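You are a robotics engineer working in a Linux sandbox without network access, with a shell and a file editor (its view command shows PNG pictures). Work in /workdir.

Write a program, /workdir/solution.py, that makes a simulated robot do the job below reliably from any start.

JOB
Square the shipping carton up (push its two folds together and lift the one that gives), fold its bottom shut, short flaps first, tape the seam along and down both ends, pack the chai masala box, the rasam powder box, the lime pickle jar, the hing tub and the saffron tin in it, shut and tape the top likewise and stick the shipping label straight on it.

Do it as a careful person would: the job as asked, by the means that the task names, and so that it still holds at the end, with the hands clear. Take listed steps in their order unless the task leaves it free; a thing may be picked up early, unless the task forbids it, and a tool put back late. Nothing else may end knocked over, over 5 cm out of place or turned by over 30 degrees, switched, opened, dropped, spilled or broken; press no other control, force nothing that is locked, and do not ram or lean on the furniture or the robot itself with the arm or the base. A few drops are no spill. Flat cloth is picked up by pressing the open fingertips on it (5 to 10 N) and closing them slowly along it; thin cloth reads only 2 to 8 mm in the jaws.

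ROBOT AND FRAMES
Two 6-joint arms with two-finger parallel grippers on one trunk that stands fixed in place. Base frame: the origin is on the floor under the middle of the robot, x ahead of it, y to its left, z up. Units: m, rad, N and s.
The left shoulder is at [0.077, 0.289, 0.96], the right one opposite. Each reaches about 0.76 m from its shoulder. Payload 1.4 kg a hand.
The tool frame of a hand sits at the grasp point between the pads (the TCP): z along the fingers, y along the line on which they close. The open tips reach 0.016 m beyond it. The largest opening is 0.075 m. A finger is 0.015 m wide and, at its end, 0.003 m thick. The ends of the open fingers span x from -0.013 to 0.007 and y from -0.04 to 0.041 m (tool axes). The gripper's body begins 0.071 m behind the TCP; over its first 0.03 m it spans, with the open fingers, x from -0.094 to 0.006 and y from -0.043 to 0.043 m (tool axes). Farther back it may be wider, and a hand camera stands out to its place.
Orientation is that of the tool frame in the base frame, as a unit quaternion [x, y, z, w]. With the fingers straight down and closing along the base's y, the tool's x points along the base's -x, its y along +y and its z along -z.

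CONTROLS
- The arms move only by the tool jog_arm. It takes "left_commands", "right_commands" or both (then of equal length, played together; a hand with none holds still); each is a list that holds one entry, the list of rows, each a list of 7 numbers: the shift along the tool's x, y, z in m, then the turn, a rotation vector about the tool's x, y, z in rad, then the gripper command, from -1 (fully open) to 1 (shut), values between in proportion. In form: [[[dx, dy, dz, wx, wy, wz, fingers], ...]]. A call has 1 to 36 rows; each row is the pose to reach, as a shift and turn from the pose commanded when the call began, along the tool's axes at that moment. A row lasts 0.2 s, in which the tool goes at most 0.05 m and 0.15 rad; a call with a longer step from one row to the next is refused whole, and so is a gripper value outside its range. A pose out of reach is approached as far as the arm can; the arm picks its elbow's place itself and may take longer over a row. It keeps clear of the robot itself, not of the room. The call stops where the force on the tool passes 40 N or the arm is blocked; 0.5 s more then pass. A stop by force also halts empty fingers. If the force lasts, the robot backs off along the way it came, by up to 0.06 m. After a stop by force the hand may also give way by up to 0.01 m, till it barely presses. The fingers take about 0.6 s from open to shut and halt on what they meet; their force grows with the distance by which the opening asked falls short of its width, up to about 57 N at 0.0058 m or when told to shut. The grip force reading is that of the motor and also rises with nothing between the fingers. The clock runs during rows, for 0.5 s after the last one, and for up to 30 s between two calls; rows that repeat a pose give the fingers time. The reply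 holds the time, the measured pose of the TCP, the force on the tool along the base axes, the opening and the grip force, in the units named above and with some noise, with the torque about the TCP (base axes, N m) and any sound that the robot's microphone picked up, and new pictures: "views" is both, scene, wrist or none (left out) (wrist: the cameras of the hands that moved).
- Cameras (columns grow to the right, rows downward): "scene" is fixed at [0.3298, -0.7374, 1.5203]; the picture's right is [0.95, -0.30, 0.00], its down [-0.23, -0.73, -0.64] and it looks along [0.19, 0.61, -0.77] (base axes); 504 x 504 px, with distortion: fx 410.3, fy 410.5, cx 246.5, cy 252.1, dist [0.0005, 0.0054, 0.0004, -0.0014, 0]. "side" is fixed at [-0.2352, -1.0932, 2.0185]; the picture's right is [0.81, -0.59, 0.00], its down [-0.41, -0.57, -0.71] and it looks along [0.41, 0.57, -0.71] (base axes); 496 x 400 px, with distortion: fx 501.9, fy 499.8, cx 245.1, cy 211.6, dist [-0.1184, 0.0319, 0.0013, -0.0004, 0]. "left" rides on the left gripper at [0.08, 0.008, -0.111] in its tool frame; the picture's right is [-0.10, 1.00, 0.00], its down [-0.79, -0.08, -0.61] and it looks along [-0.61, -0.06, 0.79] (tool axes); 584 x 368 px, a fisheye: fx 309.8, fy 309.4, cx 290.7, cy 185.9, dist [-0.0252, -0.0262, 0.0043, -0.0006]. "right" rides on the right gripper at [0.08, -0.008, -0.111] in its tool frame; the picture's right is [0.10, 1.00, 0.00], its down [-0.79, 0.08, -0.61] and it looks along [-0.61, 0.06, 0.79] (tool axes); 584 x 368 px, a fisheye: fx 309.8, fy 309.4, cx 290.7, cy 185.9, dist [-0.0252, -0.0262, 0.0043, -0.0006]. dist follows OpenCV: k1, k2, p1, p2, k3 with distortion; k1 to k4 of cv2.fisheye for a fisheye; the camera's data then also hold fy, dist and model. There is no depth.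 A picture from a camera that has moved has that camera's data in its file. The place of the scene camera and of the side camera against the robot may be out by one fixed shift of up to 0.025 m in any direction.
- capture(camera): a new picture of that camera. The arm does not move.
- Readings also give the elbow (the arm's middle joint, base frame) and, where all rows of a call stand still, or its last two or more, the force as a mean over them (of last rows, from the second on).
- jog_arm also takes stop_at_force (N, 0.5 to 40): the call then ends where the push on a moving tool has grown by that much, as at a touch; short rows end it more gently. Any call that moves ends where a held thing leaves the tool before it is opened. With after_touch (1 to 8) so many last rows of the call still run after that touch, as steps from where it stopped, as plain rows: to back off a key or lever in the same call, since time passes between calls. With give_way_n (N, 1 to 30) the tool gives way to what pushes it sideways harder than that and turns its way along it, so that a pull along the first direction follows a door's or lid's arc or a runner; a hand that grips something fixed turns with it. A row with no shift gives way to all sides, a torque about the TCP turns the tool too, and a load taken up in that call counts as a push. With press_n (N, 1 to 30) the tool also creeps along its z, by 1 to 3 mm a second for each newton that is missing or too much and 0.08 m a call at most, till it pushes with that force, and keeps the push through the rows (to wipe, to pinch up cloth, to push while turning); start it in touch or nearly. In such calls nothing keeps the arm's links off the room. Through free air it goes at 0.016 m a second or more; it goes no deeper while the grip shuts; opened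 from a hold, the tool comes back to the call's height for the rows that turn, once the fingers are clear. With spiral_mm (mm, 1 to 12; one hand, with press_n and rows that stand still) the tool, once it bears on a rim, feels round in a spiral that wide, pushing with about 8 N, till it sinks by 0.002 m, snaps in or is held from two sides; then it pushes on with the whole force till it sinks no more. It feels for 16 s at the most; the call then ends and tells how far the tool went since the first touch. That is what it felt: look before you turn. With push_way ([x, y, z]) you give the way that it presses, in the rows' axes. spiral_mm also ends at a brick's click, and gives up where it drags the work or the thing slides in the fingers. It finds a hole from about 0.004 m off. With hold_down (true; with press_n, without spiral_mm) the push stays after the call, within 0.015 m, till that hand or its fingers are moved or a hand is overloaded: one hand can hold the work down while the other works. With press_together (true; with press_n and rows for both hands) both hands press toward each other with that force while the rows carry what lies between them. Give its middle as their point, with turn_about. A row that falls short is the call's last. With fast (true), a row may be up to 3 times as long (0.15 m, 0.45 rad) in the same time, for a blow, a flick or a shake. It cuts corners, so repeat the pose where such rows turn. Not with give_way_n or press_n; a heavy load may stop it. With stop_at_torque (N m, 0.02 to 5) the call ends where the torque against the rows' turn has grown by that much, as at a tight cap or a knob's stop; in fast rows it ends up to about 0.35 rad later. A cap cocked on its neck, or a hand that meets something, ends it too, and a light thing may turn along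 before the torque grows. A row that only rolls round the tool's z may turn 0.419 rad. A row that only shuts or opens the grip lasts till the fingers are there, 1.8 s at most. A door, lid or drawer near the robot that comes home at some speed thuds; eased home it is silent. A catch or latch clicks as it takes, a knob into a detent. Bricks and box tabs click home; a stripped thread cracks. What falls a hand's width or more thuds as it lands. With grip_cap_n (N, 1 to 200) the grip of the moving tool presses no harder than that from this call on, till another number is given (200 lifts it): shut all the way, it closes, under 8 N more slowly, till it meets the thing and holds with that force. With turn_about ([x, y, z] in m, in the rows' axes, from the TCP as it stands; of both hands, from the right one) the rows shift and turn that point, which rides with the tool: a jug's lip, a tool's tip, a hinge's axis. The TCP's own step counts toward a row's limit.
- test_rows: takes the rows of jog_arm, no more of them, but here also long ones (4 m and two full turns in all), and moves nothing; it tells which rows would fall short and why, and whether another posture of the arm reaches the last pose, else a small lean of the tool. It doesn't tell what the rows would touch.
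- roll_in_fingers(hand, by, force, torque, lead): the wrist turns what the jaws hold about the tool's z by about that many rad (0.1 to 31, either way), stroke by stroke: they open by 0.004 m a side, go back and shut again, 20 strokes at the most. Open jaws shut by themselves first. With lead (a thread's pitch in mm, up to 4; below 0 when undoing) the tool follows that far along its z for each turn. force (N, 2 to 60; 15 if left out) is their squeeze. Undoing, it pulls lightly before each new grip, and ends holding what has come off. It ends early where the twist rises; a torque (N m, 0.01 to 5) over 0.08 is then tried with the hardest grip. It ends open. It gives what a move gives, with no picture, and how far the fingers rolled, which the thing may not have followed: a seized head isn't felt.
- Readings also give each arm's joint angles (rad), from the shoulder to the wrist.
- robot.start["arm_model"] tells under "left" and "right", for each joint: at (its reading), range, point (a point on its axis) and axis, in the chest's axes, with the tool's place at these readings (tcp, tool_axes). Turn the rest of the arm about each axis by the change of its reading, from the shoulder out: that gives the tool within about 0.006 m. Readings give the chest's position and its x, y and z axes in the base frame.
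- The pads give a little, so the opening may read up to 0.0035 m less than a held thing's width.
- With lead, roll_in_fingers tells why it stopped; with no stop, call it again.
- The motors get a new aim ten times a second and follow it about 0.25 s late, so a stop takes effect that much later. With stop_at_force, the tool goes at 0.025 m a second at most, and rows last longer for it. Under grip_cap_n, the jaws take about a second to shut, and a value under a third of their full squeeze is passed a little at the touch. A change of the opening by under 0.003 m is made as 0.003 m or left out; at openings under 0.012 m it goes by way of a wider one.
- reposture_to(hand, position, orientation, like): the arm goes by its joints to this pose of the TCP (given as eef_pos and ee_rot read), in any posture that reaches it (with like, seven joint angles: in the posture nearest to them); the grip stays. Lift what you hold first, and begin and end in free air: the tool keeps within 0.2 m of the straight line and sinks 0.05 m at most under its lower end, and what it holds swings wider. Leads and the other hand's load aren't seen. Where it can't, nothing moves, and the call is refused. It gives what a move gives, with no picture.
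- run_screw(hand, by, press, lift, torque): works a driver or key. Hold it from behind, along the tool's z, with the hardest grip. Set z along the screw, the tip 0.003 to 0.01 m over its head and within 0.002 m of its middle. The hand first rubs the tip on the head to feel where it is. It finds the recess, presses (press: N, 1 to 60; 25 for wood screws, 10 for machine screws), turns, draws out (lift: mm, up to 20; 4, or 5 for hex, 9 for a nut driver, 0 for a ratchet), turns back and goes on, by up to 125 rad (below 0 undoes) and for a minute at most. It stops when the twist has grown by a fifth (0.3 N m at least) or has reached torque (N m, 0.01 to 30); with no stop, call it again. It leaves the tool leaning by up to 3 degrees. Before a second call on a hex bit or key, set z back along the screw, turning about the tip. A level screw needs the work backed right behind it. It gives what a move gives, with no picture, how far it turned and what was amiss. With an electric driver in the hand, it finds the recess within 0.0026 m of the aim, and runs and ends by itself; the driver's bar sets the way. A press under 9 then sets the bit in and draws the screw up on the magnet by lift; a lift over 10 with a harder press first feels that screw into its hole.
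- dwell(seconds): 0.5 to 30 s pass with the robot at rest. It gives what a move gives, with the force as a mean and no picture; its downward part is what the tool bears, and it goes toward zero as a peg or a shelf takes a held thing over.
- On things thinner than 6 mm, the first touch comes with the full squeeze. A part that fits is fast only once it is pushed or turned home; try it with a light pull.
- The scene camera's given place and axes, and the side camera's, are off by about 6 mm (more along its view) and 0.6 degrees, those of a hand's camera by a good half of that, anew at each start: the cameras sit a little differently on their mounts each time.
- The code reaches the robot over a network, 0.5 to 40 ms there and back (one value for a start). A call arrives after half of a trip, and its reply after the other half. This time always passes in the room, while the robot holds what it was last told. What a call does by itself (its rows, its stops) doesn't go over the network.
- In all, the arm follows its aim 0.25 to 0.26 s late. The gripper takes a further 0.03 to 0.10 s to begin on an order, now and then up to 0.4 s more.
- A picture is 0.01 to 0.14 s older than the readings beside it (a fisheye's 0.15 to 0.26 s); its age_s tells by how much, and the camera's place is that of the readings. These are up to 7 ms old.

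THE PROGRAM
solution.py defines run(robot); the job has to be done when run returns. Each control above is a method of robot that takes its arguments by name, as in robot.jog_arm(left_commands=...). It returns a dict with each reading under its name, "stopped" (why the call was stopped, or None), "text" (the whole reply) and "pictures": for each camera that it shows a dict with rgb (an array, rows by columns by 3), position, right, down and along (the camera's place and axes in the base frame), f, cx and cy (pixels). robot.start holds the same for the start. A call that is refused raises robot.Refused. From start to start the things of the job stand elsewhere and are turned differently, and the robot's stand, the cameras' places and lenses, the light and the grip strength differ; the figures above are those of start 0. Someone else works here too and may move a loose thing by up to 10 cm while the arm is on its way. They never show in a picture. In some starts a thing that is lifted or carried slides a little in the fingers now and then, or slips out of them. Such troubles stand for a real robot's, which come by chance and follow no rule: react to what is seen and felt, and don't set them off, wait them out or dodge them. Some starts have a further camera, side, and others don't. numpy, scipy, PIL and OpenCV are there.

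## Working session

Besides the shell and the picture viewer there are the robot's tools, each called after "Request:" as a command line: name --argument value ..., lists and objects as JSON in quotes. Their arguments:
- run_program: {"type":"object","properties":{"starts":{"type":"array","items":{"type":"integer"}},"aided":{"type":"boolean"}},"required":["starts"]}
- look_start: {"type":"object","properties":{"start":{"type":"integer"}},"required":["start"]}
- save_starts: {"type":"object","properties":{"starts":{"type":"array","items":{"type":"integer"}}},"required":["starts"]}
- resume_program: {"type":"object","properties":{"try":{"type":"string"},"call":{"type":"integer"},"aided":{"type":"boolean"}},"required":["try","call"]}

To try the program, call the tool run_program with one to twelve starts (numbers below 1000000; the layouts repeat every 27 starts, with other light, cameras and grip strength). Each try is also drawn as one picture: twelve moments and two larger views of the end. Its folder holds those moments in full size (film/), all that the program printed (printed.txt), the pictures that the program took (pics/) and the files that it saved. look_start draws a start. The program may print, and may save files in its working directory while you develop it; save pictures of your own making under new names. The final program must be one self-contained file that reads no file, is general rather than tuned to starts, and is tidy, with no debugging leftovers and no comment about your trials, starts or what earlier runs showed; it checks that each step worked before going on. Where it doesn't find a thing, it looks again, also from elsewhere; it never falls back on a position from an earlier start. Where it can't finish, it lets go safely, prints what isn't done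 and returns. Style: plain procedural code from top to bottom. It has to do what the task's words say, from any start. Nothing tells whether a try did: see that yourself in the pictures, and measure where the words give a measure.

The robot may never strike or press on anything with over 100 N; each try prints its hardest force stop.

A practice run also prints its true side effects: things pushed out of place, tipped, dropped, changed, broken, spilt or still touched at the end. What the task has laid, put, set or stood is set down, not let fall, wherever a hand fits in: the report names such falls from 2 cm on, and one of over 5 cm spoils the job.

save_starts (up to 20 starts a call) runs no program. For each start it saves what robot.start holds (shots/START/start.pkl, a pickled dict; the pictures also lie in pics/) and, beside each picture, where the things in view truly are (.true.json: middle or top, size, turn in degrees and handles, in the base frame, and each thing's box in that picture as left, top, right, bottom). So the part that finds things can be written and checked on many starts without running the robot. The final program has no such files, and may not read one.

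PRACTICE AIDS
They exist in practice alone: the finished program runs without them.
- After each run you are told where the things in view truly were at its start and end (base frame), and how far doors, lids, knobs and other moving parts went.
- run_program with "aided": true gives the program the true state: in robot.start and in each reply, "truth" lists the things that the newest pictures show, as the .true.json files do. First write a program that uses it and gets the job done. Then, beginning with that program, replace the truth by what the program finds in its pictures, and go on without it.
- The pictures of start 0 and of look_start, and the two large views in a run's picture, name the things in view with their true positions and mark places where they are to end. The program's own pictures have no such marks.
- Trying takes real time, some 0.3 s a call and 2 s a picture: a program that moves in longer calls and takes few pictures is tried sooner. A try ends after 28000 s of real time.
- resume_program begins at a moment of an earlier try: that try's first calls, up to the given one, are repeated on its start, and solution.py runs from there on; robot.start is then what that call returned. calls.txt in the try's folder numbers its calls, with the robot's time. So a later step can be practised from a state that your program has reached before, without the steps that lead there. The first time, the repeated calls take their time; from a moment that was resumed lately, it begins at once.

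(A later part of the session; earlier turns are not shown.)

```bash
cd /workdir; python3 tools/build.py final; wc solution.py; awk 'length>120' solution.py | wc -l; grep -n "log(\|# dev" solution.py | head; python3 -m pyflakes solution.py 2>&1 | head; sed -n 1,520p solution.py
```

```text
  2845  18596 128449 solution.py
0
662:    c = np.log(im[px[:, 1], px[:, 0]] + 4)
663:    d = np.stack([c[:, 0] - c[:, 1], c[:, 2] - c[:, 1]], 1)[(c[:, 1] > math.log(80)) & (c[:, 1] < math.log(195))]
679:        lg = np.log(im + 4)
python3.13: No module named pyflakes
"""Sets up, packs, tapes and labels a shipping carton; STEPS, at the end of the file, lists the job.

The arms are soft and truly stand some degrees off their readings, so arms and cameras are first calibrated on the
flat carton. Things are found by matching their coloured outlines to the pictures, and are looked at again just
before they are touched. Forces are applied by aiming past what is touched, by as much as the joints give.

Lengths are in m, forces in N. A place on the table is (x, y, turn in rad); a pose is (position, axes[, grip[, push]]).
The hand's headings, tilts and rolls and the flaps' bends are in degrees. All that is known of the world is kept in G.
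"""
import itertools
import math
import re
from types import SimpleNamespace

import cv2
import numpy as np
from scipy.ndimage import map_coordinates
from scipy.optimize import least_squares, minimize
from scipy.spatial.transform import Rotation as Rot

# ---- Geometry, kinematics and lenses ----

X, Y, Z = np.eye(3)
deg = math.radians


def V(*a):
    return np.array(a, float)


def unit(v):
    v = np.asarray(v, float)
    return v / np.linalg.norm(v)


def turned(v):
    """The rotation matrix of a rotation vector."""
    return cv2.Rodrigues(np.asarray(v, float))[0]


def rot(axis, angle):
    return turned(unit(axis) * angle)


def rotvec(R):
    return Rot.from_matrix(R).as_rotvec()


def frame(z, y=None, x=None):
    """Axes with a given z, and with their y or x as near to a given one as can be."""
    z = unit(z)
    if y is None:
        y = np.cross(z, x)
    y = unit(y - z * (z @ y))
    return np.column_stack([np.cross(y, z), y, z])


DOWN = frame(-Z, Y)
# The joints' ranges.
LIM = np.array([[-2.583, 3.019], [-1.535, 2.059], [0.035, 3.054], [-1.535, 1.535], [0.035, 3.106], [-2.059, 2.059]])


def ik(hand, p, R):
    """Joints for a tool pose, and how far they are from their ends (below zero: out of reach)."""
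    s = 1.0 if hand == 'right' else -1.0
    w = p + R @ V(-0.044, 0, -0.1663) - V(0.06, -0.3 * s, 0.96)
    a = math.atan2(w[1], w[0])
    L = rot(Z, -a) @ R
    yaw = math.asin(max(-1, min(1, L[1, 2])))
    pitch = math.atan2(-L[2, 2], L[0, 2])
    if pitch < -math.pi / 2:
        pitch += 2 * math.pi
    M = (rot(Y, pitch) @ rot(Z, yaw)).T @ L
    roll = math.atan2(M[2, 1], M[1, 1])
    r = math.hypot(w[0], w[1]) - 0.02 - 0.074 * math.cos(pitch)
    h = w[2] + 0.074 * math.sin(pitch)
    l1, l2, d = 0.264, 0.25224, math.hypot(r, h)
    c = (d * d - l1 * l1 - l2 * l2) / (2 * l1 * l2)
    e = math.acos(max(-1, min(1, c)))
    q2 = math.atan2(r, h) - math.atan2(l2 * math.sin(e), l1 + l2 * math.cos(e))
    q3 = e + 0.24017
    q4 = pitch - q2 - (q3 - math.pi / 2)
    q = V(s * a, q2, q3, q4, math.pi / 2 - s * yaw, s * roll)
    margin = min((q - LIM[:, 0]).min(), (LIM[:, 1] - q).min(), e if c < 1 else (l1 + l2 - d) * 10)
    return q, margin


def fk(hand, q, jac=False):
    """The tool's pose at some joints; with jac also the Jacobian and the joints' places."""
    s = 1.0 if hand == 'right' else -1.0
    p, R = V(0.06, -0.3 * s, 0.96), np.eye(3)
    pts, axes = [], []
    for off, ax, a in ((V(0, 0, 0), s * Z, q[0]), (V(0.02, 0, 0), Y, q[1]),
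                       (V(0, 0, 0.264), Y, q[2] - math.pi / 2), (V(0.245, 0, 0.06), Y, q[3]),
                       (V(0.074, 0, 0), -s * Z, q[4] - math.pi / 2), (V(0, 0, 0), s * X, q[5])):
        p = p + R @ off
        pts.append(p)
        axes.append(R @ ax)
        R = R @ rot(ax, a)
    p, R = p + R @ V(0.1663, 0, -0.044), R @ np.column_stack([-Z, Y, X])
    if jac:
        return p, R, np.hstack([np.cross(axes, p - np.array(pts)), axes]).T, pts
    return p, R


def cam_of(pic):
    """Camera record: place, axes (columns right, down, along) and lens."""
    A = np.column_stack([pic['right'], pic['down'], pic['along']]).astype(float)
    u, _, vt = np.linalg.svd(A)
    return dict(p=np.array(pic['position'], float), R=u @ vt, rgb=pic.get('rgb'),
                f=V(pic['f'], pic.get('fy', pic['f'])), c=V(pic['cx'], pic['cy']),
                k=np.array(pic.get('dist', [0] * 5), float), fish=pic.get('model') == 'fisheye')


def project(cam, P):
    """Picture places of some points."""
    Q = (np.asarray(P, float) - cam['p']) @ cam['R']
    k = cam['k']
    if cam['fish']:
        r = np.hypot(Q[..., 0], Q[..., 1]) + 1e-12
        t = np.arctan2(r, Q[..., 2])
        u = np.minimum(t, 1.45) ** 2
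        xy = Q[..., :2] * (t * (1 + u * (k[0] + u * (k[1] + u * (k[2] + u * k[3])))) / r)[..., None]
    else:
        w = np.maximum(Q[..., 2], 1e-3)
        x, y = Q[..., 0] / w, Q[..., 1] / w
        u = np.minimum(x * x + y * y, 1.5)
        g = 1 + u * (k[0] + u * (k[1] + u * k[4]))
        xy = np.stack([x * g + 2 * k[2] * x * y + k[3] * (u + 2 * x * x),
                       y * g + k[2] * (u + 2 * y * y) + 2 * k[3] * x * y], -1)
    return xy * cam['f'] + cam['c']


# ---- Moving the soft arms ----

HANDS = ('left', 'right')
SIDE = {'left': 1.0, 'right': -1.0}
# For each joint: how far friction keeps it behind its aim, more so under load; its stiffness; its play.
SLACK = V(0.0063, 0.004, 0.009, 0.014, 0.015, 0.017)
SLACK_BY_LOAD = V(0, 0.019, 0.006, 0.009, 0.018, 0)
STIFF = V(80, 80, 80, 10, 10, 10)
BACKLASH = V(0.003, 0.0015, 0.0005, 0.0015, 0.003, 0.004)
# One arm's unknowns: joint offsets (6), sag (4), shift and turn of its root (6), shift and turn of its camera (6).
ARM_MEAN = np.r_[np.zeros(6), 0.008, 0.0, 0.012, 0.012, np.zeros(12)]
ARM_SPREAD = np.r_[0.012, 0.015, 0.02, 0.04, 0.04, 0.03, 0.008, 0.015, 0.01, 0.01,
                   [0.008] * 3, [0.01] * 3, [0.003] * 3, [0.007] * 3]

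G = SimpleNamespace()


class Trouble(Exception):
    """A step that could not be done."""


class Slipped(Trouble):
    """What a hand carried has left it."""


def begin(robot):
    """Sets up what is kept in G.

    For each hand: cmd, the pose last commanded; q, the joints that it is meant to reach; way, the direction in
    which each joint last moved; bias, a correction of its aim; grip and push as last asked; arm, the calibration;
    mount, the camera on the tool; load, the mass carried and its middle; held, balls round that; point, where the
    tool works; empty, the grip force on nothing. For each camera: fixed, its corrected place; cast and level, the
    table's colour and brightness. For each thing: at, its place; blocks, the room that it takes up; goods, its
    size as it stands or lies."""
    G.robot, G.r, G.heard, G.adrift, G.refusals = robot, robot.start, '', set(HANDS), 0
    G.cmd, G.q, G.way, G.bias, G.grip, G.push = ({} for _ in range(6))
    G.arm, G.mount, G.load, G.held, G.point, G.empty = ({} for _ in range(6))
    G.fixed, G.cast, G.level, G.blocks, G.at, G.goods = ({} for _ in range(6))
    G.box, G.carried, G.home, G.needed = SimpleNamespace(flaps={}), None, None, np.zeros((0, 4))
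    for h in HANDS:
        G.arm[h], G.load[h], G.grip[h], G.way[h] = ARM_MEAN.copy(), None, -1.0, np.zeros(6)
        G.point[h], G.held[h] = Z * 0.016, np.zeros((0, 4))
        cam, (p, R) = cam_of(G.r['pictures'][h]), read_pose(h)
        G.mount[h] = (R.T @ (cam['p'] - p), R.T @ cam['R'])
        resync(h)


def read_pose(h):
    return np.array(G.r[h + '_eef_pos'], float), Rot.from_quat(G.r[h + '_ee_rot']).as_matrix()


def weight(h, q):
    """Rough torques of the arm's own weight on its joints."""
    _, R, J, _ = fk(h, q, True)
    F = -Z * 11.8
    t = J.T @ np.r_[F, np.cross(R @ V(-0.04, 0, -0.12), F)]
    upper, fore = 0.264 * math.sin(q[1]), 0.176 * math.sin(q[1] + q[2] - 0.24)
    return V(0, (t[1] + 19.1 * upper + 12.8 * fore) / 8, (t[2] + 12.8 * fore) / 4, t[3], t[4], 0)


def unseen(h, q, way, arm):
    """What the joints truly stand beyond their readings: offsets, sag and backlash."""
    return arm[:6] + np.r_[0, arm[6:10], 0] * weight(h, q) - BACKLASH * way


def root(h):
    return V(0.06, 0.3 if h == 'left' else -0.3, 0.96)


def place_of(h, q, arm=None):
    """Where the tool truly is at some joints."""
    arm = G.arm[h] if arm is None else arm
    p, R = fk(h, q)
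    B = turned(arm[13:16])
    return root(h) + B @ (p - root(h)) + arm[10:13], B @ R


def solve(h, p, R):
    """The joints at which the tool truly has a pose, and their margin."""
    B = turned(G.arm[h][13:16])
    return ik(h, root(h) + B.T @ (p - G.arm[h][10:13] - root(h)), B.T @ R)


def reach(h, p, R):
    """Joints for a pose; where the elbow or the wrist would be at its end, the hand leans outward
    about its working point."""
    point, axis = p + R @ G.point[h], rot(Z, deg(heading(h, p))) @ Y
    for tilt in range(21):
        B = rot(axis, -deg(tilt)) @ R
        q = solve(h, point - B @ G.point[h], B)[0]
        if q[2] > 0.5 and q[3] < LIM[3, 1] - 0.1:
            break
    return q


def joints(h):
    """Where a hand's joints truly stand."""
    q = ik(h, *read_pose(h))[0]
    return q + unseen(h, q, G.way[h], G.arm[h])


def pose(h):
    return place_of(h, joints(h))


def aim(h):
    return place_of(h, G.q[h])


def resync(h):
    """Takes a hand's readings for its command."""
    G.cmd[h], G.q[h], G.way[h], G.bias[h], G.push[h] = read_pose(h), joints(h), np.zeros(6), np.zeros(6), np.zeros(3)


def unload(h):
    G.load[h], G.point[h], G.held[h] = None, Z * 0.016, np.zeros((0, 4))


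def anchor(h):
    """Rows count from the robot's commanded pose; this makes it the one on record. Where that is
    refused, it is done later."""
    p, R = G.cmd[h]
    try:
        G.r = G.robot.reposture_to(hand=h, position=p.tolist(), orientation=Rot.from_matrix(R).as_quat().tolist(),
                                   like=G.r[h + '_joint angles'])
        G.adrift.discard(h)
    except G.robot.Refused:
        G.adrift.add(h)


def eye(h, p, R, arm=None):
    """Place and axes of a hand's camera when the tool stands at p, R."""
    arm = G.arm[h] if arm is None else arm
    return p + R @ (G.mount[h][0] + arm[16:19]), R @ turned(arm[19:22]) @ G.mount[h][1]


def view(name):
    """The newest picture of a camera, with its calibrated place."""
    cam = cam_of(G.r['pictures'][name])
    if name in HANDS:
        cam['p'], cam['R'] = eye(name, *pose(name))
        cam['q'], cam['way'] = ik(name, *read_pose(name))[0], G.way[name]
    elif name in G.fixed:
        cam['p'], cam['R'] = G.fixed[name]
    cam['name'] = name
    return cam


def lead(h, q, way, push):
    """How far the joints' aims must lead to overcome friction, to bear the load and to push with the fingertips."""
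    _, R, J, _ = fk(h, q, True)
    wrench = np.r_[push, np.cross(R @ G.point[h], push)]
    if G.load[h]:
        F = Z * G.load[h][0] * 9.81
        wrench += np.r_[F, np.cross(R @ G.load[h][1], F)]
    torque, own = J.T @ wrench, weight(h, q)
    borne = np.abs(own - torque / V(1, 8, 4, 1, 1, 1))
    droop = V(0, 0.001, 0.001, 0.002, 0, 0) + V(0, 0.003, 0, 0, 0.01, 0) * own
    return torque / STIFF + (SLACK + SLACK_BY_LOAD * borne) * way - droop


def lasting(h, p, R, push):
    """A push, lessened where it needs so long a lead that the robot would in time take the arm for blocked."""
    J = fk(h, reach(h, p, R), True)[2]
    give = J.T @ np.r_[push, np.cross(R @ G.point[h], push)] / STIFF
    return push * 0.115 / max(0.115, np.linalg.norm(J[:3] @ give))


def between(a, b, t):
    return a[0] + (b[0] - a[0]) * t, a[1] @ turned(rotvec(a[1].T @ b[1]) * t)


def span(a, b, step, turn):
    """The number of steps from one pose to another."""
    return max(1, math.ceil(np.linalg.norm(b[0] - a[0]) / step - 1e-6),
               math.ceil(np.linalg.norm(rotvec(a[1].T @ b[1])) / turn - 1e-6))


def go(ways, step=0.035, turn=0.12, **kw):
    """ways: {hand: [(p, R[, grip[, push]]), ...]}; the hands pass their way points together."""
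    last = {h: (*aim(h), G.grip[h], G.push[h]) for h in ways}
    track = {h: [] for h in ways}
    for i in range(max(len(w) for w in ways.values())):
        nxt = {}
        for h, w in ways.items():
            e = w[min(i, len(w) - 1)]
            nxt[h] = (*e, *last[h][len(e):])
        n = max(span(last[h], nxt[h], step, turn) for h in ways)
        for h in ways:
            for k in range(1, n + 1):
                q = reach(h, *between(last[h], nxt[h], k / n))
                track[h].append((q, nxt[h][2], last[h][3] + (nxt[h][3] - last[h][3]) * k / n))
        last = nxt
    return drive(track, **kw)


def ask(call, **args):
    """Makes a call that moves nothing, and again where the controller breaks it off."""
    for _ in range(3):
        try:
            G.r = {**G.r, **call(**args)}
            return
        except G.robot.Refused:
            pass
    raise Trouble('the robot does not answer')


def halted(moving):
    """After a stop both hands' commands are their readings; a hand that was holding something down pushes again."""
    holding = {h: [(G.q[h], G.grip[h], G.push[h])] * 2 for h in HANDS if h not in moving and G.push[h].any()}
    for h in HANDS:
        resync(h)
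        G.adrift.add(h)
    if holding:
        drive(holding, 0)


def drive(track, again=2, **kw):
    """Plays tracks of (joints, grip[, push]), with the aims led by the joints' friction and the sag under load.

    Where the controller breaks a call off, or a hard touch stops the robot, the rest of the track is played again."""
    track = {h: [(*e, G.push[h])[:3] for e in entries] for h, entries in track.items()}
    for h in G.adrift & set(track):
        anchor(h)
    steps, index, prev = [], [], dict(G.cmd)
    way, q0 = dict(G.way), dict(G.q)
    for i in range(len(next(iter(track.values())))):
        now = {}
        for h in track:
            q, g, F = track[h][i]
            way[h] = np.clip(way[h] + (q - q0[h]) / 0.004, -1, 1)
            G.bias[h] = G.bias[h] * np.exp(-np.abs(q - q0[h]) / 0.12 - np.abs(q - q0[h]).max() / 0.5)
            q0[h] = q
            qc = q - unseen(h, q, way[h], G.arm[h]) + G.bias[h] + lead(h, q, way[h], F)
            qc = np.clip(qc, LIM[:, 0] + V(0.01, 0.01, 0.26, 0.01, 0.03, 0.01),
                         LIM[:, 1] - V(0.01, 0.01, 0.01, 0.01, 0.03, 0.01))
            now[h] = (fk(h, qc), g, q, way[h], F)
        n = max(span(prev[h], now[h][0], 0.048, 0.145) for h in track)
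        steps += [{h: (between(prev[h], now[h][0], k / n), *now[h][1:]) for h in track} for k in range(1, n + 1)]
        index += [i] * n
        prev = {h: now[h][0] for h in track}
    for i in range(0, len(steps), 36):
        part, args = steps[i:i + 36], {}
        for h in track:
            p0, R0 = G.cmd[h]
            args[h + '_commands'] = [[[*map(float, R0.T @ (s[h][0][0] - p0)), *map(float, rotvec(R0.T @ s[h][0][1])),
                                       float(s[h][1])] for s in part]]
        try:
            G.r = G.robot.jog_arm(**args, **kw)
        except G.robot.Refused as refusal:
            G.refusals += 1
            if G.refusals > 8:
                raise Trouble(str(refusal))
            ask(G.robot.dwell, seconds=0.5)
            halted(track)
            row = min(range(len(part)), key=lambda k: max(np.abs(part[k][h][2] - G.q[h]).max() for h in track))
            return drive({h: track[h][index[i + row]:] for h in track}, again, **kw)
        G.heard += G.r['text']
        ended = re.search(r'(?:stopped in|out of reach[^:]*:) row (\d+)', G.r['text'])
        row = min(len(part), int(ended[1])) - 1 if ended else len(part) - 1
        for h in track:
            G.cmd[h], G.grip[h], G.q[h], G.way[h], G.push[h] = part[row][h]
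        if G.r['stopped']:
            why = G.r['text']
            halted(track)
            for h in re.findall(r'(left|right) hand\): the held thing left', why):
                if G.load[h]:
                    unload(h)
                    raise Slipped(f'something slipped out of the {h} hand')
            rest = {h: track[h][index[i + row]:] + track[h][-1:] for h in track}
            return again > 0 and 'passed its limit' in why and drive(rest, again - 1, **kw)
        if ended:
            for h in re.findall(r'(left|right) hand out of reach', G.r['text']):
                resync(h)
                G.adrift.add(h)
            return False
    return True


def together(steps, **kw):
    """Both hands go through steps of {hand: way point}."""
    return go({h: [s[h] for s in steps] for h in HANDS}, **kw)


def settle(*hands, tries=2, tol=0.002):
    """Nudges the joints until the readings agree with the aims."""
    for _ in range(tries):
        track = {}
        for h in hands:
            e = G.q[h] - joints(h)
            a, b = aim(h), pose(h)
            if np.linalg.norm(a[0] - b[0]) < tol and np.abs(e).max() < 0.012:
                continue
            big = np.abs(e) > V(0.0015, 0.0015, 0.002, 0.003, 0.004, 0.008)
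            same = big & (np.sign(e) == np.sign(G.way[h]))
            G.bias[h] = np.clip(G.bias[h] + np.where(same, e, 0.5 * e * big), -0.05, 0.05)
            G.way[h] = np.where(big & ~same, np.sign(e), G.way[h])
            track[h] = [(G.q[h], G.grip[h])] * 2
        if not track:
            break
        drive(track)


def fingers(h, g, **kw):
    return drive({h: [(G.q[h], g)] * 2}, **kw)


def fingertip(h):
    p, R = pose(h)
    return p + R @ G.point[h]


def lag(h):
    """How far a hand stands from its aim."""
    return pose(h)[0] - aim(h)[0]


def lean(heading, tilt, roll=0.0):
    """Tool axes: fingers tilted from straight down toward a heading, then rolled (degrees)."""
    return rot(Z, deg(heading)) @ rot(Y, -deg(tilt)) @ DOWN @ rot(Z, deg(roll))


def heading(h, p):
    """The direction of a point from a hand's shoulder."""
    return math.degrees(math.atan2(p[1] - (0.3 if h == 'left' else -0.3), p[0] - 0.06))


def tip(p, R, *g):
    """The pose that puts the fingertips at p."""
    return (np.asarray(p, float) - R[:, 2] * 0.016, R, *g)


def swing(goals, grip=None, rate=0.11, hold=0, **kw):
    """Goes by the joints to {hand: (p, R)}."""
    end = {h: reach(h, *g[:2]) for h, g in goals.items()}
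    n = 1 + int(max(np.abs(end[h] - G.q[h]).max() for h in end) / rate)
    return drive({h: [(G.q[h] + (end[h] - G.q[h]) * min(1, i / n), G.grip[h] if grip is None else grip)
                      for i in range(1, n + hold + 1)] for h in end}, **kw)


# ---- Obstacles and routes ----

TABLE = 0.74
# Balls (x, y, z, radius in the tool's frame) that make up a finger, and the rest of the hand.
FINGER = np.array([(.003, .001, .012, .004), (-.009, .001, .012, .004),
                   (.002, .003, -.008, .005), (-.018, .003, -.008, .005),
                   (0, .007, -.032, .008), (-.017, .007, -.032, .008), (-.034, .007, -.032, .008),
                   (-.004, .011, -.058, .011), (-.028, .011, -.058, .011), (-.052, .011, -.058, .011),
                   (-.08, .011, -.07, .012)])
PALM = np.array([(x, y, -.09, .02) for x in (-.014, -.044, -.074) for y in (-.026, 0, .026)]
                + [(-.044, 0, -.125, .034), (-.044, 0, -.166, .04), (.087, 0, -.12, .019)]
                + [(x, 0, -.119, .007) for x in (0, .012, .024, .036, .048, .06)])


def hand_balls(width):
    finger = FINGER + V(0, width / 2, 0, 0)
    return np.vstack([finger, finger * V(1, -1, 1, 1), PALM])


def balls(h, q, width=None):
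    """Centres and radii of balls that cover an arm and what it holds; the first 22 are the
    fingers, the last 7 the arm."""
    p, R, J, at = fk(h, q, True)
    hand = np.vstack([hand_balls(0.0375 * (1 - G.grip[h]) if width is None else width), G.held[h]])
    up = J[3:, 4] * (1 if h == 'left' else -1)
    arm = [(*(at[4] + up * .05), .035), (*at[3], .042), (*at[2], .052)]
    arm += [(*(at[2] + (at[3] - at[2]) * t), .042) for t in (.2, .4, .6, .8)]
    arm = np.array(arm)
    P = np.vstack([p + hand[:, :3] @ R.T, arm[:, :3]])
    return root(h) + (P - root(h)) @ turned(G.arm[h][13:16]).T + G.arm[h][10:13], np.r_[hand[:, 3], arm[:, 3]]


def whole(h, q, width=None):
    """The same with the upper arm and the arm's foot, as the other arm meets it."""
    P, r = balls(h, q, width)
    at = fk(h, q, True)[3]
    more = [at[1] + (at[2] - at[1]) * t for t in (0, .25, .5, .75)] + [root(h) - Z * .05]
    return np.vstack([P, more]), np.r_[r, [.055] * 5]


def block(centre, yaw, size):
    """An upright obstacle: middle, axes and half its size."""
    return np.asarray(centre, float), rot(Z, yaw), np.asarray(size, float) / 2


def gaps(P, r, blocks):
    """Each ball's distance from the nearest block."""
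```

```bash
cd /workdir; sed -n 520,1130p solution.py
```

```text
    """Each ball's distance from the nearest block."""
    best = np.full(len(P), 1.0)
    for c, A, half in blocks:
        d = np.abs((P - c) @ A) - half
        best = np.minimum(best, np.linalg.norm(np.maximum(d, 0), axis=1) + np.minimum(d.max(1), 0))
    return best - r


def other(h):
    return HANDS[1 - HANDS.index(h)]


def room(h, q, skip=(), width=None, mate=None):
    """An arm's distance from the things that are known, and from the other arm's balls."""
    P, r = balls(h, q, width)
    gap = gaps(P, r, [b for name, b in G.blocks.items() if name not in skip]).min()
    if mate is not None:
        gap = min(gap, (np.linalg.norm(P[:, None] - mate[0], axis=2) - r[:, None] - mate[1]).min())
    return gap


def merit(h, poses, touch=(), skip=(), width=None):
    """Above zero if some poses are all in reach and clear, up to 0.025 with ease.

    The fingers and what they hold may touch some things; others are skipped."""
    solved, rest = [solve(h, *e[:2]) for e in poses], np.r_[22:22 + len(PALM), -7:0]
    ease = min(0.025, (min(m for q, m in solved) - 0.06) * 0.08)
    for q, _ in solved if ease > 0 else ():
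        P, r = balls(h, q, width)
        gap = gaps(P, r, [b for name, b in G.blocks.items() if name not in skip and name not in touch])
        ease = min(ease, gap.min(),
                   gaps(P[rest], r[rest], [G.blocks[name] for name in touch if name in G.blocks]).min())
    return ease


def strides(way, pace):
    """Joint way points cut into short steps."""
    out = []
    for a, b in zip(way, way[1:]):
        n = 1 + int(np.abs(b - a).max() / pace)
        out += [a + (b - a) * i / n for i in range(1, n + 1)]
    return out


def route(h, goal, width, mate):
    """Joint way points to a goal that keep clear of everything; the roomiest that was found."""
    start = G.q[h]
    ends = [(q, room(h, q, (), width, mate)) for q in (start, goal)]

    def lack(way, worst):
        most = 0.0
        steps = strides(way, 0.07)
        for q in steps[1::3] + steps[::3] + steps[2::3]:
            need = min(0.03, *(gap - 0.003 + 0.04 * np.abs(q - e).max() for e, gap in ends))
            most = max(most, need - room(h, q, (), width, mate))
            if most >= worst:
                break
        return most

    best = (lack([start, goal], 9), [start, goal])
    rng = np.random.default_rng(0)
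    for i in range(250):
        if best[0] <= 0:
            break
        spread, vias = 0.03 + i * 0.001, []
        for t in ((0.5,), (0.0, 1.0), (0.2, 0.8))[i % 3]:
            p, R = place_of(h, start + (goal - start) * t)
            d = rng.normal(0, spread, 3) * V(0.6, 0.6, 0.7)
            p = p + V(d[0], d[1], abs(d[2]) + spread / 2) - R[:, 2] * spread * rng.random()
            vias += [q for q, m in (solve(h, p, between((p, R), (p, lean(heading(h, p), 45)), k)[1])
                                    for k in (0, 0.15, 0.3, 0.6)) if m > 0.3][:1]
        way = [start, *vias, goal]
        best = min(best, (lack(way, best[0]), way), key=lambda e: e[0])
    return best[1]


def travel(goals, grip=None, pace=0.11, hold=1, **kw):
    """Takes the hands by their joints to {hand: (p, R)}, round what is in the way."""
    end = {h: reach(h, *g[:2]) for h, g in goals.items()}
    grips = {h: G.grip[h] if grip is None else grip for h in end}
    width = {h: 0.0375 * (1 - min(grips[h], G.grip[h])) for h in end}
    if len(end) == 2:
        ways = {h: strides(route(h, end[h], width[h], None), pace) for h in end}
        n = max(map(len, ways.values()))
        ways = {h: [w[min(i, len(w) - 1)] for i in range(n + hold)] for h, w in ways.items()}
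        apart = [room('left', a, G.blocks, width['left'], whole('right', b, width['right']))
                 for a, b in zip(ways['left'], ways['right'])]
        if min(apart) > min(0.04, apart[0] - 0.005, apart[-1] - 0.005):
            return drive({h: [(q, grips[h]) for q in ways[h]] for h in end}, 0, **kw)
    for h in sorted(end, key=lambda h: -room(h, end[h], G.blocks, width[h], whole(other(h), G.q[other(h)]))):
        way = strides(route(h, end[h], width[h], whole(other(h), G.q[other(h)])), pace)
        if not drive({h: [(q, grips[h]) for q in way + way[-1:] * hold]}, 0, **kw):
            return False
    return True


# ---- Pictures, and the flat carton in them ----

# The carton's length and breadth, the depth of its flaps and the thickness of its card.
LONG, WIDE, FLAP, CARD = 0.24, 0.17, 0.085, 0.004


def snap(name):
    """A new picture, with the balls of the white arm links (18) and of what the right hand holds, which hide things."""
    ask(G.robot.capture, camera=name)
    arms = {h: np.column_stack(whole(h, joints(h))) for h in HANDS}
    return dict(view(name),
                arms=np.vstack([arms['left'][-9:], arms['right'][-9:], arms['right'][-12 - len(G.held['right']):-12]]))


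def unhidden(cam):
    """One where a picture is not covered by the arms, else zero."""
    mask = np.ones(cam['rgb'].shape[:2], np.float32)
    for ball in cam.get('arms', ()):
        ray = ball[:3] - cam['p']
        if ray @ cam['R'][:, 2] > ball[3] + 0.03:
            rim = drum(0, 0, ball[3] * 1.1, 0, 0) @ frame(ray, cam['R'][:, 1]).T
            px = np.clip(project(cam, ball[:3] + rim), -3e3, 3e3).astype(np.int32)
            cv2.fillConvexPoly(mask, cv2.convexHull(px), 0)
    return mask


def cuboid(x0, x1, y0, y1, z0, z1):
    return np.array([(x, y, z) for x in (x0, x1) for y in (y0, y1) for z in (z0, z1)])


def drum(x, y, r, z0, z1):
    return np.array([(x + r * math.cos(a), y + r * math.sin(a), z) for a in np.arange(16) * math.pi / 8
                     for z in (z0, z1)])


def placed(x, P):
    """Points of a thing that stands at x = (x, y, turn) on the table, or at x = (x, y, turn, height) above it."""
    return V(x[0], x[1], TABLE + sum(x[3:])) + np.asarray(P) @ rot(Z, x[2]).T


def learn_cast(cam):
    """The camera's colour cast, taken from the grey table top."""
    P = np.array([[x, y, TABLE] for x in np.arange(0.34, 0.8, 0.01) for y in np.arange(-0.7, 0.36, 0.01)])
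    px = project(cam, P)
    im = cv2.GaussianBlur(cam['rgb'].astype(np.float32), (0, 0), 1.5)
    px = px[in_view(cam, px, 5)].astype(int)
    c = np.log(im[px[:, 1], px[:, 0]] + 4)
    d = np.stack([c[:, 0] - c[:, 1], c[:, 2] - c[:, 1]], 1)[(c[:, 1] > math.log(80)) & (c[:, 1] < math.log(195))]
    d = d[(d[:, 0] - d[:, 1] < 0.33) & (np.abs(d) < 0.25).all(1)]
    m = np.median(d, 0)
    m = np.median(d[np.abs(d - m).max(1) < 0.05], 0)
    G.cast[cam['name']] = np.exp(-V(m[0], 0, m[1])).astype(np.float32)


def in_view(cam, px, border):
    H, W = cam['rgb'].shape[:2]
    return (px[..., 0] > border) & (px[..., 0] < W - 1 - border) & (px[..., 1] > border) & (px[..., 1] < H - 1 - border)


def brown(cam):
    """Adds white-balanced colour maps to a view; returns red minus blue, which is about zero on the table."""
    if 'brown' not in cam:
        im = cv2.GaussianBlur(cam['rgb'].astype(np.float32), (0, 0), 0.7) * G.cast[cam['name']]
        lg = np.log(im + 4)
        cam.update(im=im, brown=im[..., 0] - im[..., 2], rb=lg[..., 0] - lg[..., 2], rg=lg[..., 0] - lg[..., 1])
    return cam['brown']


def is_card(rb, rg):
    """Whether the logarithms of red to blue and red to green are those of cardboard."""
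    return (rb > 0.32) & (rb < 0.9) & (rg > 0.09) & (rg < 0.36) & (rg < 0.62 * rb)


def sample(img, px):
    return map_coordinates(img, [px[..., 1], px[..., 0]], order=1, mode='nearest')


def flat_edges():
    """Outline of the flat carton's upper face: points, edge directions, outward directions (x to the
    top, y to the left fold)."""
    def z(y):
        return 0.0139 - max(0.0, y - 0.035) * 0.035
    segs = []
    for s in (-1, 1):
        segs += [((s * 0.136, -0.202), (s * 0.136, 0.032), s * X), ((s * 0.132, 0.038), (s * 0.132, 0.202), s * X),
                 ((s * 0.053, -0.202), (s * 0.136, -0.202), -Y), ((s * 0.05, 0.202), (s * 0.132, 0.202), Y)]
    segs += [((-0.049, -0.205), (0.049, -0.205), -Y), ((-0.045, 0.205), (0.045, 0.205), Y)]
    P, D, N = [], [], []
    for (a, b, n), k in zip(segs, [14, 10, 6, 6] * 2 + [6, 6]):
        a, b = V(*a, z(a[1])), V(*b, z(b[1]))
        for t in (np.arange(k) + 0.5) / k:
            P.append(a + (b - a) * t)
            D.append(unit(b - a))
            N.append(n)
    return np.array(P), np.array(D), np.array(N)


def find_edges(cam, P, D, N, reach):
    """Searches across each projected edge for the step from card to something else."""
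    f = brown(cam)
    px = project(cam, P)
    t = project(cam, P + D * 0.002) - px
    n = np.stack([t[:, 1], -t[:, 0]], 1) / (np.linalg.norm(t, axis=1, keepdims=True) + 1e-9)
    n *= np.sign(((project(cam, P + N * 0.002) - px) * n).sum(1) + 1e-12)[:, None]
    s = np.arange(-reach - 4, reach + 4.01, 0.5)
    Q = px[:, None] + n[:, None] * s[None, :, None]
    v = sample(f, Q)
    g = v[:, :-4] - v[:, 4:]
    k = np.arange(8, len(s) - 8)
    inner = Q[:, k - 6]
    rb, rg = sample(cam['rb'], inner), sample(cam['rg'], inner)
    card = is_card(rb, rg)
    score = g[:, k - 2] * card * (1 - 0.4 * np.abs(s[k]) / (reach + 1))
    best = score.argmax(1)
    i, j = np.arange(len(P)), k[best] - 2
    a, b, c = g[i, j - 1], g[i, j], g[i, j + 1]
    off = s[k[best]] + 0.25 * np.clip((a - c) / np.minimum(a - 2 * b + c, -1e-6), -2, 2)
    hit = px + n * off[:, None]
    inside = sample(f, hit - n * 3)
    far = sample(cam['im'][..., 1], hit + n * 7)
    ok = (score[i, best] > 0.2 * inside) & (inside > 18) & (far > 0.42 * sample(cam['im'][..., 1], hit - n * 3))
    ok &= in_view(cam, hit, 4) & (((P - cam['p']) @ cam['R'][:, 2]) > 0.02)
    return ok, hit, n


def ground(x0, x1, y0, y1, z, cell):
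    """A level grid of points."""
    xs, ys = np.arange(x0, x1, cell), np.arange(y0, y1, cell)
    return np.stack([*np.meshgrid(xs, ys, indexing='ij'), np.full((len(xs), len(ys)), z)], -1)


def find_flat(cams):
    """Place (x, y, turn) of the flat carton from whole pictures, or None."""
    P = ground(0.1, 0.95, -0.7, 0.3, TABLE + 0.012, 0.005)
    vote = np.zeros(P.shape[:2], np.float32)
    for cam in cams:
        brown(cam)
        px = project(cam, P)
        rb, rg, g = sample(cam['rb'], px), sample(cam['rg'], px), sample(cam['im'][..., 1], px)
        vote += in_view(cam, px, 2) * (g > 60) * (is_card(rb, rg) * 1.0 - (np.abs(rb) < 0.15) * (g < 200))
    k = np.arange(-56, 57) * 0.005
    a, b = np.meshgrid(k, k, indexing='ij')
    best = (0, None)
    for t in np.radians(np.arange(-90, 90, 2)):
        u, v = np.abs(a * math.cos(t) + b * math.sin(t)), np.abs(b * math.cos(t) - a * math.sin(t))
        inner, outer = (u < 0.134) & (v < 0.204), (u < 0.164) & (v < 0.234)
        score = cv2.filter2D(vote, -1, (inner * 2.0 - outer).astype(np.float32) / outer.sum(),
                             borderType=cv2.BORDER_CONSTANT)
        i = np.unravel_index(score.argmax(), score.shape)
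        if score[i] > best[0]:
            best = (score[i], V(*P[i][:2], t))
    return best[1] if best[0] > 0.35 * len(cams) else None


def slot_side(cam):
    """Positive if a sighting of the flat carton has the dark slots between the flaps on the side
    where the model has them."""
    def dark(y):
        P = np.array([[[s * u, y + d, 0.012] for d in np.arange(-0.01, 0.0101, 0.001)] for s in (-1, 1)
                      for u in np.linspace(0.062, 0.122, 7)])
        px = project(dict(cam, p=cam['seen'][0], R=cam['seen'][1]), P)
        g = sample(cam['im'][..., 1], px)
        ok = is_card(sample(cam['rb'], px), sample(cam['rg'], px)) & in_view(cam, px, 2)
        return ((1 - g.min(1) / np.median(g, 1)) * (ok[:, 0] & ok[:, -1])).sum()
    return dark(0.035) - dark(-0.035)


def nudged(cam, x):
    return dict(cam, p=cam['p'] + x[:3], R=turned(x[3:6]) @ cam['R'])


def sight_flat(cam, flat, reaches=(36, 28, 18, 10, 5, 3)):
    """The camera's place in the flat carton's frame, with the root of its information matrix, or None."""
    brown(cam)
    P, D, N = flat_edges()
    A = rot(Z, flat[2])
    cam, x = dict(cam, p=A.T @ (cam['p'] - V(*flat[:2], TABLE)), R=A.T @ cam['R']), np.zeros(6)
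    for reach in reaches:
        ok, hit, n = find_edges(nudged(cam, x), P, D, N, reach)
        if ok.sum() < 25:
            return None
        fit = least_squares(lambda x: np.r_[((project(nudged(cam, x), P[ok]) - hit[ok]) * n[ok]).sum(1),
                                            x * reach / V(.2, .2, .2, 1, 1, 1)],
                            x, loss='cauchy', f_scale=max(0.4, reach / 8), max_nfev=12)
        x = fit.x
    good = np.abs(fit.fun[:-6]) < 1.0
    if good.sum() < 40 or good.mean() < 0.75:
        return None
    cam = nudged(cam, x)
    keep = np.nonzero(ok)[0][good]
    J = np.stack([((project(nudged(cam, e * 1e-5), P[keep]) - project(cam, P[keep])) * n[keep]).sum(1) / 1e-5
                  for e in np.eye(6)], 1)
    cov = np.linalg.inv(J.T @ J + np.eye(6)) * 1.5 ** 2 + np.diag(V(.0008, .0008, .0008, .002, .002, .002) ** 2)
    return cam['p'], cam['R'], np.linalg.cholesky(np.linalg.inv(cov)).T


def finger_tip(cams):
    """Picture place of the shut fingertips; only the gripper is dark in all of a hand's pictures."""
    g = np.percentile([c['rgb'][110:200, 250:335].astype(np.float32).mean(2) for c in cams], 70, axis=0)
    g = cv2.resize(g, None, fx=4, fy=4, interpolation=cv2.INTER_LINEAR)
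    body = g < (np.median(g[300:, 140:200]) + np.median(g[:60])) / 2
    _, lab = cv2.connectedComponents(body.astype(np.uint8))
    body = lab == np.bincount(lab[-1][lab[-1] > 0]).argmax()
    top = int(np.argmax(body.sum(1) >= 16))
    return V(250 + (np.nonzero(body[top + 6:top + 18])[1].mean() + 0.5) / 4 - 0.5, 110 + top / 4 - 0.5)


def adjust(shots, tips, flat):
    """Fits both arms' unknowns and the carton's place to the hand cameras' sightings of the flat carton."""
    def misfit(x):
        A, c = rot(Z, x[46]), V(x[44], x[45], TABLE)
        out = []
        for i, h in enumerate(HANDS):
            arm = x[22 * i:22 * i + 22]
            sag_of = np.r_[0, arm[6:10], 0]
            for s in shots:
                if s['name'] == h and s['seen']:
                    p, R = eye(h, *place_of(h, s['q'] + arm[:6] + sag_of * s['weight'] - BACKLASH * s['way'], arm), arm)
                    out.append(s['seen'][2] @ np.r_[A.T @ (p - c) - s['seen'][0],
                                                    cv2.Rodrigues(A.T @ R @ s['seen'][1].T)[0].ravel()])
            p, R = eye(h, np.zeros(3), np.eye(3), arm)
            out.append((project(dict(tips[h][0], p=p, R=R), V(0.0055, 0, 0.016)) - tips[h][1]) / 1.0)
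            out.append((arm - ARM_MEAN) / ARM_SPREAD)
            out.append((place_of(h, usual[h] + arm[:6] + sag_of * load[h], arm)[0] - fk(h, usual[h])[0]) / 0.005)
        return np.concatenate(out)
    usual = {h: ik(h, root(h) * V(1, 0.5, 0) + V(0.36, 0, 0.85), lean(0, 15))[0] for h in HANDS}
    load = {h: weight(h, usual[h]) for h in HANDS}
    for s in shots:
        s['weight'] = weight(s['name'], s['q'])
    fit = least_squares(misfit, np.r_[G.arm['left'], G.arm['right'], flat], loss='soft_l1', f_scale=2.0,
                        x_scale=np.r_[ARM_SPREAD, ARM_SPREAD, .01, .01, .02], max_nfev=10)
    G.arm = {'left': fit.x[:22], 'right': fit.x[22:44]}
    for s in shots:
        h = s['name']
        s['p'], s['R'] = eye(h, *place_of(h, s['q'] + unseen(h, s['q'], s['way'], G.arm[h])))
    return fit.x[44:], math.sqrt((fit.fun ** 2).mean())


# ---- Calibration ----

# Poses (place, heading, tilt, roll) from which the hands look at the flat carton to calibrate the arms.
SURVEY = {
    'left': [(0.55, 0.1, 0.91, -20, 20, 30), (0.28, 0.12, 0.92, -30, 0, 90), (0.33, 0.17, 0.91, -110, 50, -10),
             (0.55, 0.08, 0.99, -60, 70, 80), (0.42, 0.1, 0.94, -20, 70, 70), (0.47, 0.08, 0.92, -10, 60, 60),
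             (0.29, 0.03, 1.0, -90, 60, -70), (0.39, 0.16, 0.94, -100, 50, -110), (0.41, 0.08, 0.94, -110, 10, -120)],
    'right': [(0.33, -0.19, 0.91, -120, 10, -90), (0.46, -0.19, 1.06, 30, 50, 110), (0.31, -0.54, 0.91, 100, 10, 110),
              (0.5, -0.44, 0.91, 60, 50, 10), (0.33, -0.35, 0.91, 70, 50, 10), (0.29, -0.4, 0.98, 40, 0, -40),
              (0.58, -0.31, 1.07, -20, 30, -110), (0.41, -0.39, 0.91, 10, 60, -60), (0.39, -0.39, 0.92, -30, 40, -70)]}
ASIDE = {'left': (V(0.3, 0.2, 1.0), lean(-20, 25)), 'right': (V(0.2, -0.2, 1.0), lean(30, 15))}


def locate_flat():
    """The flat carton as the fixed camera sees it; where it does not, it looks again with the hands drawn back."""
    for _ in range(3):
        flat = find_flat([snap('scene')])
        if flat is not None:
            return flat
        swing(ASIDE)
    raise Trouble('the flat carton is not to be seen')


def place_fixed(name, flat):
    """Corrects a fixed camera's place by its view of the flat carton."""
    cam = snap(name)
    seen = sight_flat(cam, flat)
    if seen:
        A, c = rot(Z, flat[2]), V(*flat[:2], TABLE)
        gap = np.r_[seen[0] - A.T @ (cam['p'] - c), rotvec(seen[1] @ cam['R'].T @ A)]
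        W = seen[2].T @ seen[2]
        x = np.linalg.solve(W + np.diag(V(.015, .015, .015, .008, .008, .008) ** -2), W @ gap)
        if np.linalg.norm(x[:3]) < 0.055:
            G.fixed[name] = (cam['p'] + A @ x[:3], turned(A @ x[3:]) @ cam['R'])


def sightings(flat):
    """Both hands' pictures of the flat carton from many poses, and its place; taken again if it was
    moved or is badly seen."""
    for _ in range(4):
        shots, before = [], flat
        for i in range(len(SURVEY['left'])):
            swing({h: (V(*SURVEY[h][i][:3]), lean(*SURVEY[h][i][3:])) for h in HANDS}, grip=1.0, hold=2, views='wrist')
            shots += [view(h) for h in HANDS]
        G.empty = {h: G.r[h + '_grasp_force'] for h in HANDS}
        swing(ASIDE)
        flat = locate_flat()
        if np.linalg.norm((flat - before)[:2]) > 0.018 or abs(math.cos(flat[2] - before[2])) < 0.995:
            continue
        for _ in range(2):
            for s in shots:
                s['seen'] = sight_flat(s, flat)
            if sum(slot_side(s) for s in shots if s['seen']) > 0:
                break
            flat[2] += math.pi
        if all(sum(s['name'] == h for s in shots if s['seen']) >= 4 for h in HANDS):
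            return shots, flat
    raise Trouble('the hands do not see the flat carton well enough to calibrate on it')


def calibrate():
    """Calibrates arms and cameras on the flat carton; returns the carton's place."""
    for name in G.r['pictures']:
        learn_cast(view(name))
    G.watchers = [name for name in G.r['pictures'] if name not in HANDS]
    shots, flat = sightings(locate_flat())
    own = {h: [s for s in shots if s['name'] == h] for h in HANDS}
    flat, misfit = adjust(shots, {h: (own[h][0], finger_tip(own[h])) for h in HANDS}, flat)
    if misfit > 8:
        raise Trouble('the arms could not be calibrated')
    for h in HANDS:
        G.q[h] = joints(h)
    for name in G.watchers:
        place_fixed(name, flat)
    return flat


# ---- Finding things by their colours ----

# Least and greatest hue (degrees) and saturation of the colours that things are told by.
HUES = {'red': (-14, 9, 0.3, 1), 'orange': (10, 23, 0.55, 1), 'tape': (20, 38, 0.53, 1), 'card': (24, 41, 0.27, 0.9),
        'yellow': (41, 58, 0.6, 1), 'cream': (42, 62, 0.22, 0.55), 'lime': (75, 124, 0.25, 1),
        'green': (128, 168, 0.27, 1)}
# Length, breadth, height, whether it is round, and colours.
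GOODS = {'hing tub': (0.04, 0.04, 0.062, True, 'yellow red'),
         'saffron tin': (0.046, 0.046, 0.036, True, 'red'),
         'lime pickle jar': (0.052, 0.052, 0.07, True, 'lime cream'),
         'chai masala box': (0.056, 0.034, 0.075, False, 'green'),
         'rasam powder box': (0.056, 0.034, 0.075, False, 'orange')}


def colours(cam):
    """A picture's pixels by colour."""
    if 'colours' not in cam:
        brown(cam)
        hue, sat, val = cv2.split(cv2.cvtColor(cam['im'] / 255, cv2.COLOR_RGB2HSV))
        hue = (hue + 40) % 360 - 40
        px = project(cam, ground(0.34, 0.72, -0.7, 0.34, TABLE, 0.006))
        px = px[in_view(cam, px, 2)].astype(int)
        s, v = sat[px[:, 1], px[:, 0]], val[px[:, 1], px[:, 0]]
        v = v[(s < 0.09) & (v > 0.33)]
        if len(v) > 600:
            G.level[cam['name']] = np.percentile(v, 60)
        level = G.level.get(cam['name'], 0.55)
        C = {name: (hue > a) & (hue < b) & (sat > c) & (sat <= d) & (val > 0.3 * level)
             for name, (a, b, c, d) in HUES.items()}
        C['red'] &= (val > 0.65 * level) | (sat > 0.7)
        C['white'] = (sat < 0.25) & (val > min(1.35 * level, 0.92))
        C['paper'] = C['white'] | ((sat > 0.08) & (sat < 0.27) & (hue > 20) & (hue < 65) & (val > 1.05 * level))
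        C['table'] = (sat < 0.12) & (val > 0.65 * level) & ~C['paper']
        C['drab'] = C['table'] | ((sat < 0.27) & (hue > 5) & (hue < 45) & (val > 0.6 * level) & ~C['white'])
        C['dark'] = (sat < 0.35) & (val < 0.6 * level)
        cam['colours'] = C
    return cam['colours']


def votes(cam, kind):
    """Where a picture speaks for a thing (1) and against it (-1); kind is 'its colours / colours
    that cannot hide it'."""
    if kind not in cam:
        C = colours(cam)
        yes, no = (sum((C[name] for name in names.split()), np.zeros(cam['rgb'].shape[:2], np.float32)) > 0
                   for names in kind.split('/'))
        cam[kind] = cv2.GaussianBlur((yes.astype(np.float32) - (no & ~yes)) * unhidden(cam), (0, 0), 0.8)
    return cam[kind]


def sweep(cams, stamp, turns, area, avoid=(), alike=()):
    """The place in an area at which some points [(kind, x, y, z)] of a thing best match the pictures.

    It is outside the circles to avoid; lines of sight that meet the balls round things that look alike do not count."""
    cell, rim = 0.005, 0.005 * math.ceil(max(math.hypot(x, y) for _, x, y, _ in stamp) / 0.005 + 1)
    maps = {}
    for kind, z in {(e[0], e[3]) for e in stamp}:
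        P = ground(area[0] - rim, area[1] + rim, area[2] - rim, area[3] + rim, TABLE + z, cell)
        maps[kind, z] = 0
        for cam in cams:
            px, rays = project(cam, P), P - cam['p']
            shown = in_view(cam, px, 2) & (rays @ cam['R'][:, 2] > 0)
            for middle, r in alike:
                shown &= np.linalg.norm(np.cross(rays, middle - cam['p']), axis=-1) > r * np.linalg.norm(rays, axis=-1)
            maps[kind, z] += sample(votes(cam, kind), px) * shown
    k = round(rim / cell)
    P = P[k:-k, k:-k]
    free = np.ones(P.shape[:2])
    for x, y, r in avoid:
        free *= np.hypot(P[..., 0] - x, P[..., 1] - y) > r
    best = (-np.inf, None)
    for t in np.radians(turns):
        total = 0
        for kind, x, y, z in stamp:
            i, j = k + np.round(rot(Z, t)[:2, :2] @ V(x, y) / cell).astype(int)
            total = total + maps[kind, z][i:i + P.shape[0], j:j + P.shape[1]]
        total = cv2.GaussianBlur(total * free / len(stamp), (0, 0), 1.0) - 100 * (1 - free)
        i = np.unravel_index(total.argmax(), total.shape)
        if total[i] > best[0]:
            best = (total[i], V(*P[i][:2], t))
    return best[1]


def windows(cams, parts, margin):
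    """For each picture that shows the parts, the votes round them at a scale that suits their size."""
    out = []
    for cam in cams:
        P = np.vstack([np.vstack(lumps) for lumps in parts.values()])
        if ((P - cam['p']) @ cam['R'][:, 2]).max() < 0.03:
            continue
        px, H, W = project(cam, P), *cam['rgb'].shape[:2]
        pad = margin * cam['f'][0] / np.linalg.norm(P.mean(0) - cam['p']) + 2
        lo, hi = np.maximum(px.min(0) - pad, 0).astype(int), np.minimum(px.max(0) + pad, (W, H)).astype(int)
        if (hi - lo).min() > 4:
            k = int(np.clip(400 / (hi - lo).max(), 1, 4))
            out.append((cam, lo, k, {kind: cv2.resize(votes(cam, kind)[lo[1]:hi[1], lo[0]:hi[0]], None, fx=k, fy=k)
                                     for kind in parts}))
    return out


def outlines(window, parts):
    """For each kind, a window's votes and the mask of the convex lumps of that kind."""
    cam, lo, k, crops = window
    for kind, lumps in parts.items():
        px = np.clip(((project(cam, np.vstack(lumps)) - lo + 0.5) * k - 0.5) * 16, -3e5, 3e5).astype(np.int32)
        mask, i = np.zeros(crops[kind].shape, np.uint8), 0
        for lump in lumps:
            cv2.fillConvexPoly(mask, cv2.convexHull(px[i:i + len(lump)]), 1, cv2.LINE_8, 4)
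            i += len(lump)
        yield crops[kind], mask


def support(cams, parts):
    """The sum of the votes inside the outline of some parts."""
    return sum(crop[mask > 0].sum() / w[2] ** 2 for w in windows(cams, parts, 0.0) for crop, mask in outlines(w, parts))


def match(cams, shape, x, steps, margin=0.04):
    """Moves a shape's unknowns x till its outline best matches the pictures.

    shape(x) gives {kind: [points of a convex lump]}. Returns x, the share of the votes inside the outline that
    speak for it, and the share of the outline that they fill in the best picture."""
    x, steps = np.array(x, float), np.array(steps, float)
    for scale in (1.0, 0.3):
        wins = windows(cams, shape(x), margin)
        if not wins:
            return x, 0.0, 0.0

        def lack(d):
            parts = shape(x + d * steps)
            return 2.0 * d @ d - sum(cv2.mean(crop, mask)[0] * cv2.countNonZero(mask) / w[2] ** 2 for w in wins
                                     for crop, mask in outlines(w, parts))
        simplex = np.vstack([np.zeros(len(x)), np.eye(len(x)) * scale]) - scale / (len(x) + 1)
        x = x + steps * minimize(lack, simplex[0], method='Nelder-Mead',
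                                 options=dict(initial_simplex=simplex, xatol=0.03, fatol=1e9, maxfev=70 * len(x))).x
    tally = np.array([sum(V(np.maximum(crop[mask > 0], 0).sum(), np.abs(crop[mask > 0]).sum(), mask.sum())
                          for crop, mask in outlines(w, shape(x))) / w[2] ** 2 for w in wins])
    return x, tally[:, 0].sum() / (tally[:, 1].sum() + 1), (tally[:, 0] / (tally[:, 2] + 30)).max()


def attitudes(name):
    """Entries like those of GOODS for one of the goods as it stands, and as it may lie on its side."""
    a, b, high, _, hues = GOODS[name]
    return [GOODS[name]] + [(high, across, up, False, hues) for across, up in sorted({(a, b), (b, a)})]


def fallen(name):
    return G.goods[name] != GOODS[name]


def good_shape(name):
    a, b, high, is_round, hues = G.goods[name]
    body = drum(0, 0, a / 2, 0, high) if is_round else cuboid(-a / 2, a / 2, -b / 2, b / 2, 0, high)
    if fallen(name) and GOODS[name][3]:
        body = drum(b / 2, 0, b / 2, -a / 2, a / 2)[:, ::-1]
    return lambda x: {hues + ' / drab': [placed(x, body)]}


def fit_good(cams, name, x, turns):
    """Place (x, y, turn) of one of the goods near x, starting from each of some turns; None if it is not there."""
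    steps = (0.008, 0.008, 0.0 if G.goods[name][3] else 0.16 * len(turns), 0.003)
    fits = [match(cams, good_shape(name), (*x[:2], t, 0), steps, 0.02) for t in turns]
    x, pure, full = max(fits, key=lambda e: e[1] + e[2])
    return x[:3] if pure > 0.65 and full > 0.4 and abs(x[3]) < 0.018 else None


def find_good(cams, name):
    """Place (x, y, turn) of one of the goods, or None. One that was seen before may have fallen over since."""
    _, _, high, _, hues = GOODS[name]
    kind = hues + ' / drab'
    own = hues.split()[0] + ' / drab red yellow'
    stamp = [(kind, x, y, high * 0.5) for x, y in ((0.012, 0), (-0.012, 0), (0, 0.012), (0, -0.012))]
    stamp += [(kind, 0, 0, high * 0.9), (kind, 0, 0, high * 0.1)]
    stamp += [(own, 0, 0, high * (0.95 if 'lime' in own else 0.2))] * 4
    avoid = [(*G.at[n][:2], 0.03) for n in GOODS if n != name and n in G.at]
    avoid += [(*placed(G.at['gun'][:3], V(x, -0.01, 0))[:2], 0.06) for x in (-0.12, -0.05, 0.04) if 'gun' in G.at]
    alike = [(placed(G.at[n], Z * 0.6 * G.goods[n][2]), 0.034)
             for n in GOODS if n != name and n in G.at and hues in GOODS[n][4]]
    x = sweep(cams, stamp, [0], (0.2, 0.85, -0.35, 0.46), avoid, alike)
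    fits = []
    for attitude in attitudes(name) if name in G.at else [GOODS[name]]:
        G.goods[name] = attitude
        seen = fit_good(cams, name, x, [0] if attitude[3] else [0, 1.05, 2.1])
        if seen is not None:
            fits.append((support(cams, good_shape(name)(seen)) * (0.85 if fallen(name) else 1), attitude, seen))
    _, G.goods[name], x = max(fits, key=lambda e: e[0], default=(0, GOODS[name], None))
    return x


# The tape gun's roll, its hub and its handle, in its frame: x to its nose, y to the top of its roll, z up as it lies.
ROLL, HUB = drum(0.039, 0.008, 0.054, -0.024, 0.024), drum(0.039, 0.008, 0.038, 0.024, 0.026)
HANDLE = cuboid(-0.1535, -0.025, -0.029, -0.009, -0.016, 0.016)
RED, HEAD = 'red / table card', block((0.07, 0, 0), 0, (0.17, 0.125, 0.058))


def gun_frame(x):
    """Origin and axes of the gun at x = (x, y, turn) as it lies flat on the table, or at x = (x, y, turn,
    height, pitch, roll)."""
    high, pitch, roll = x[3:] if len(x) > 3 else (0, 0, 0)
    return V(x[0], x[1], TABLE + 0.029 + high), rot(Z, x[2]) @ rot(Y, pitch) @ rot(X, roll)
```

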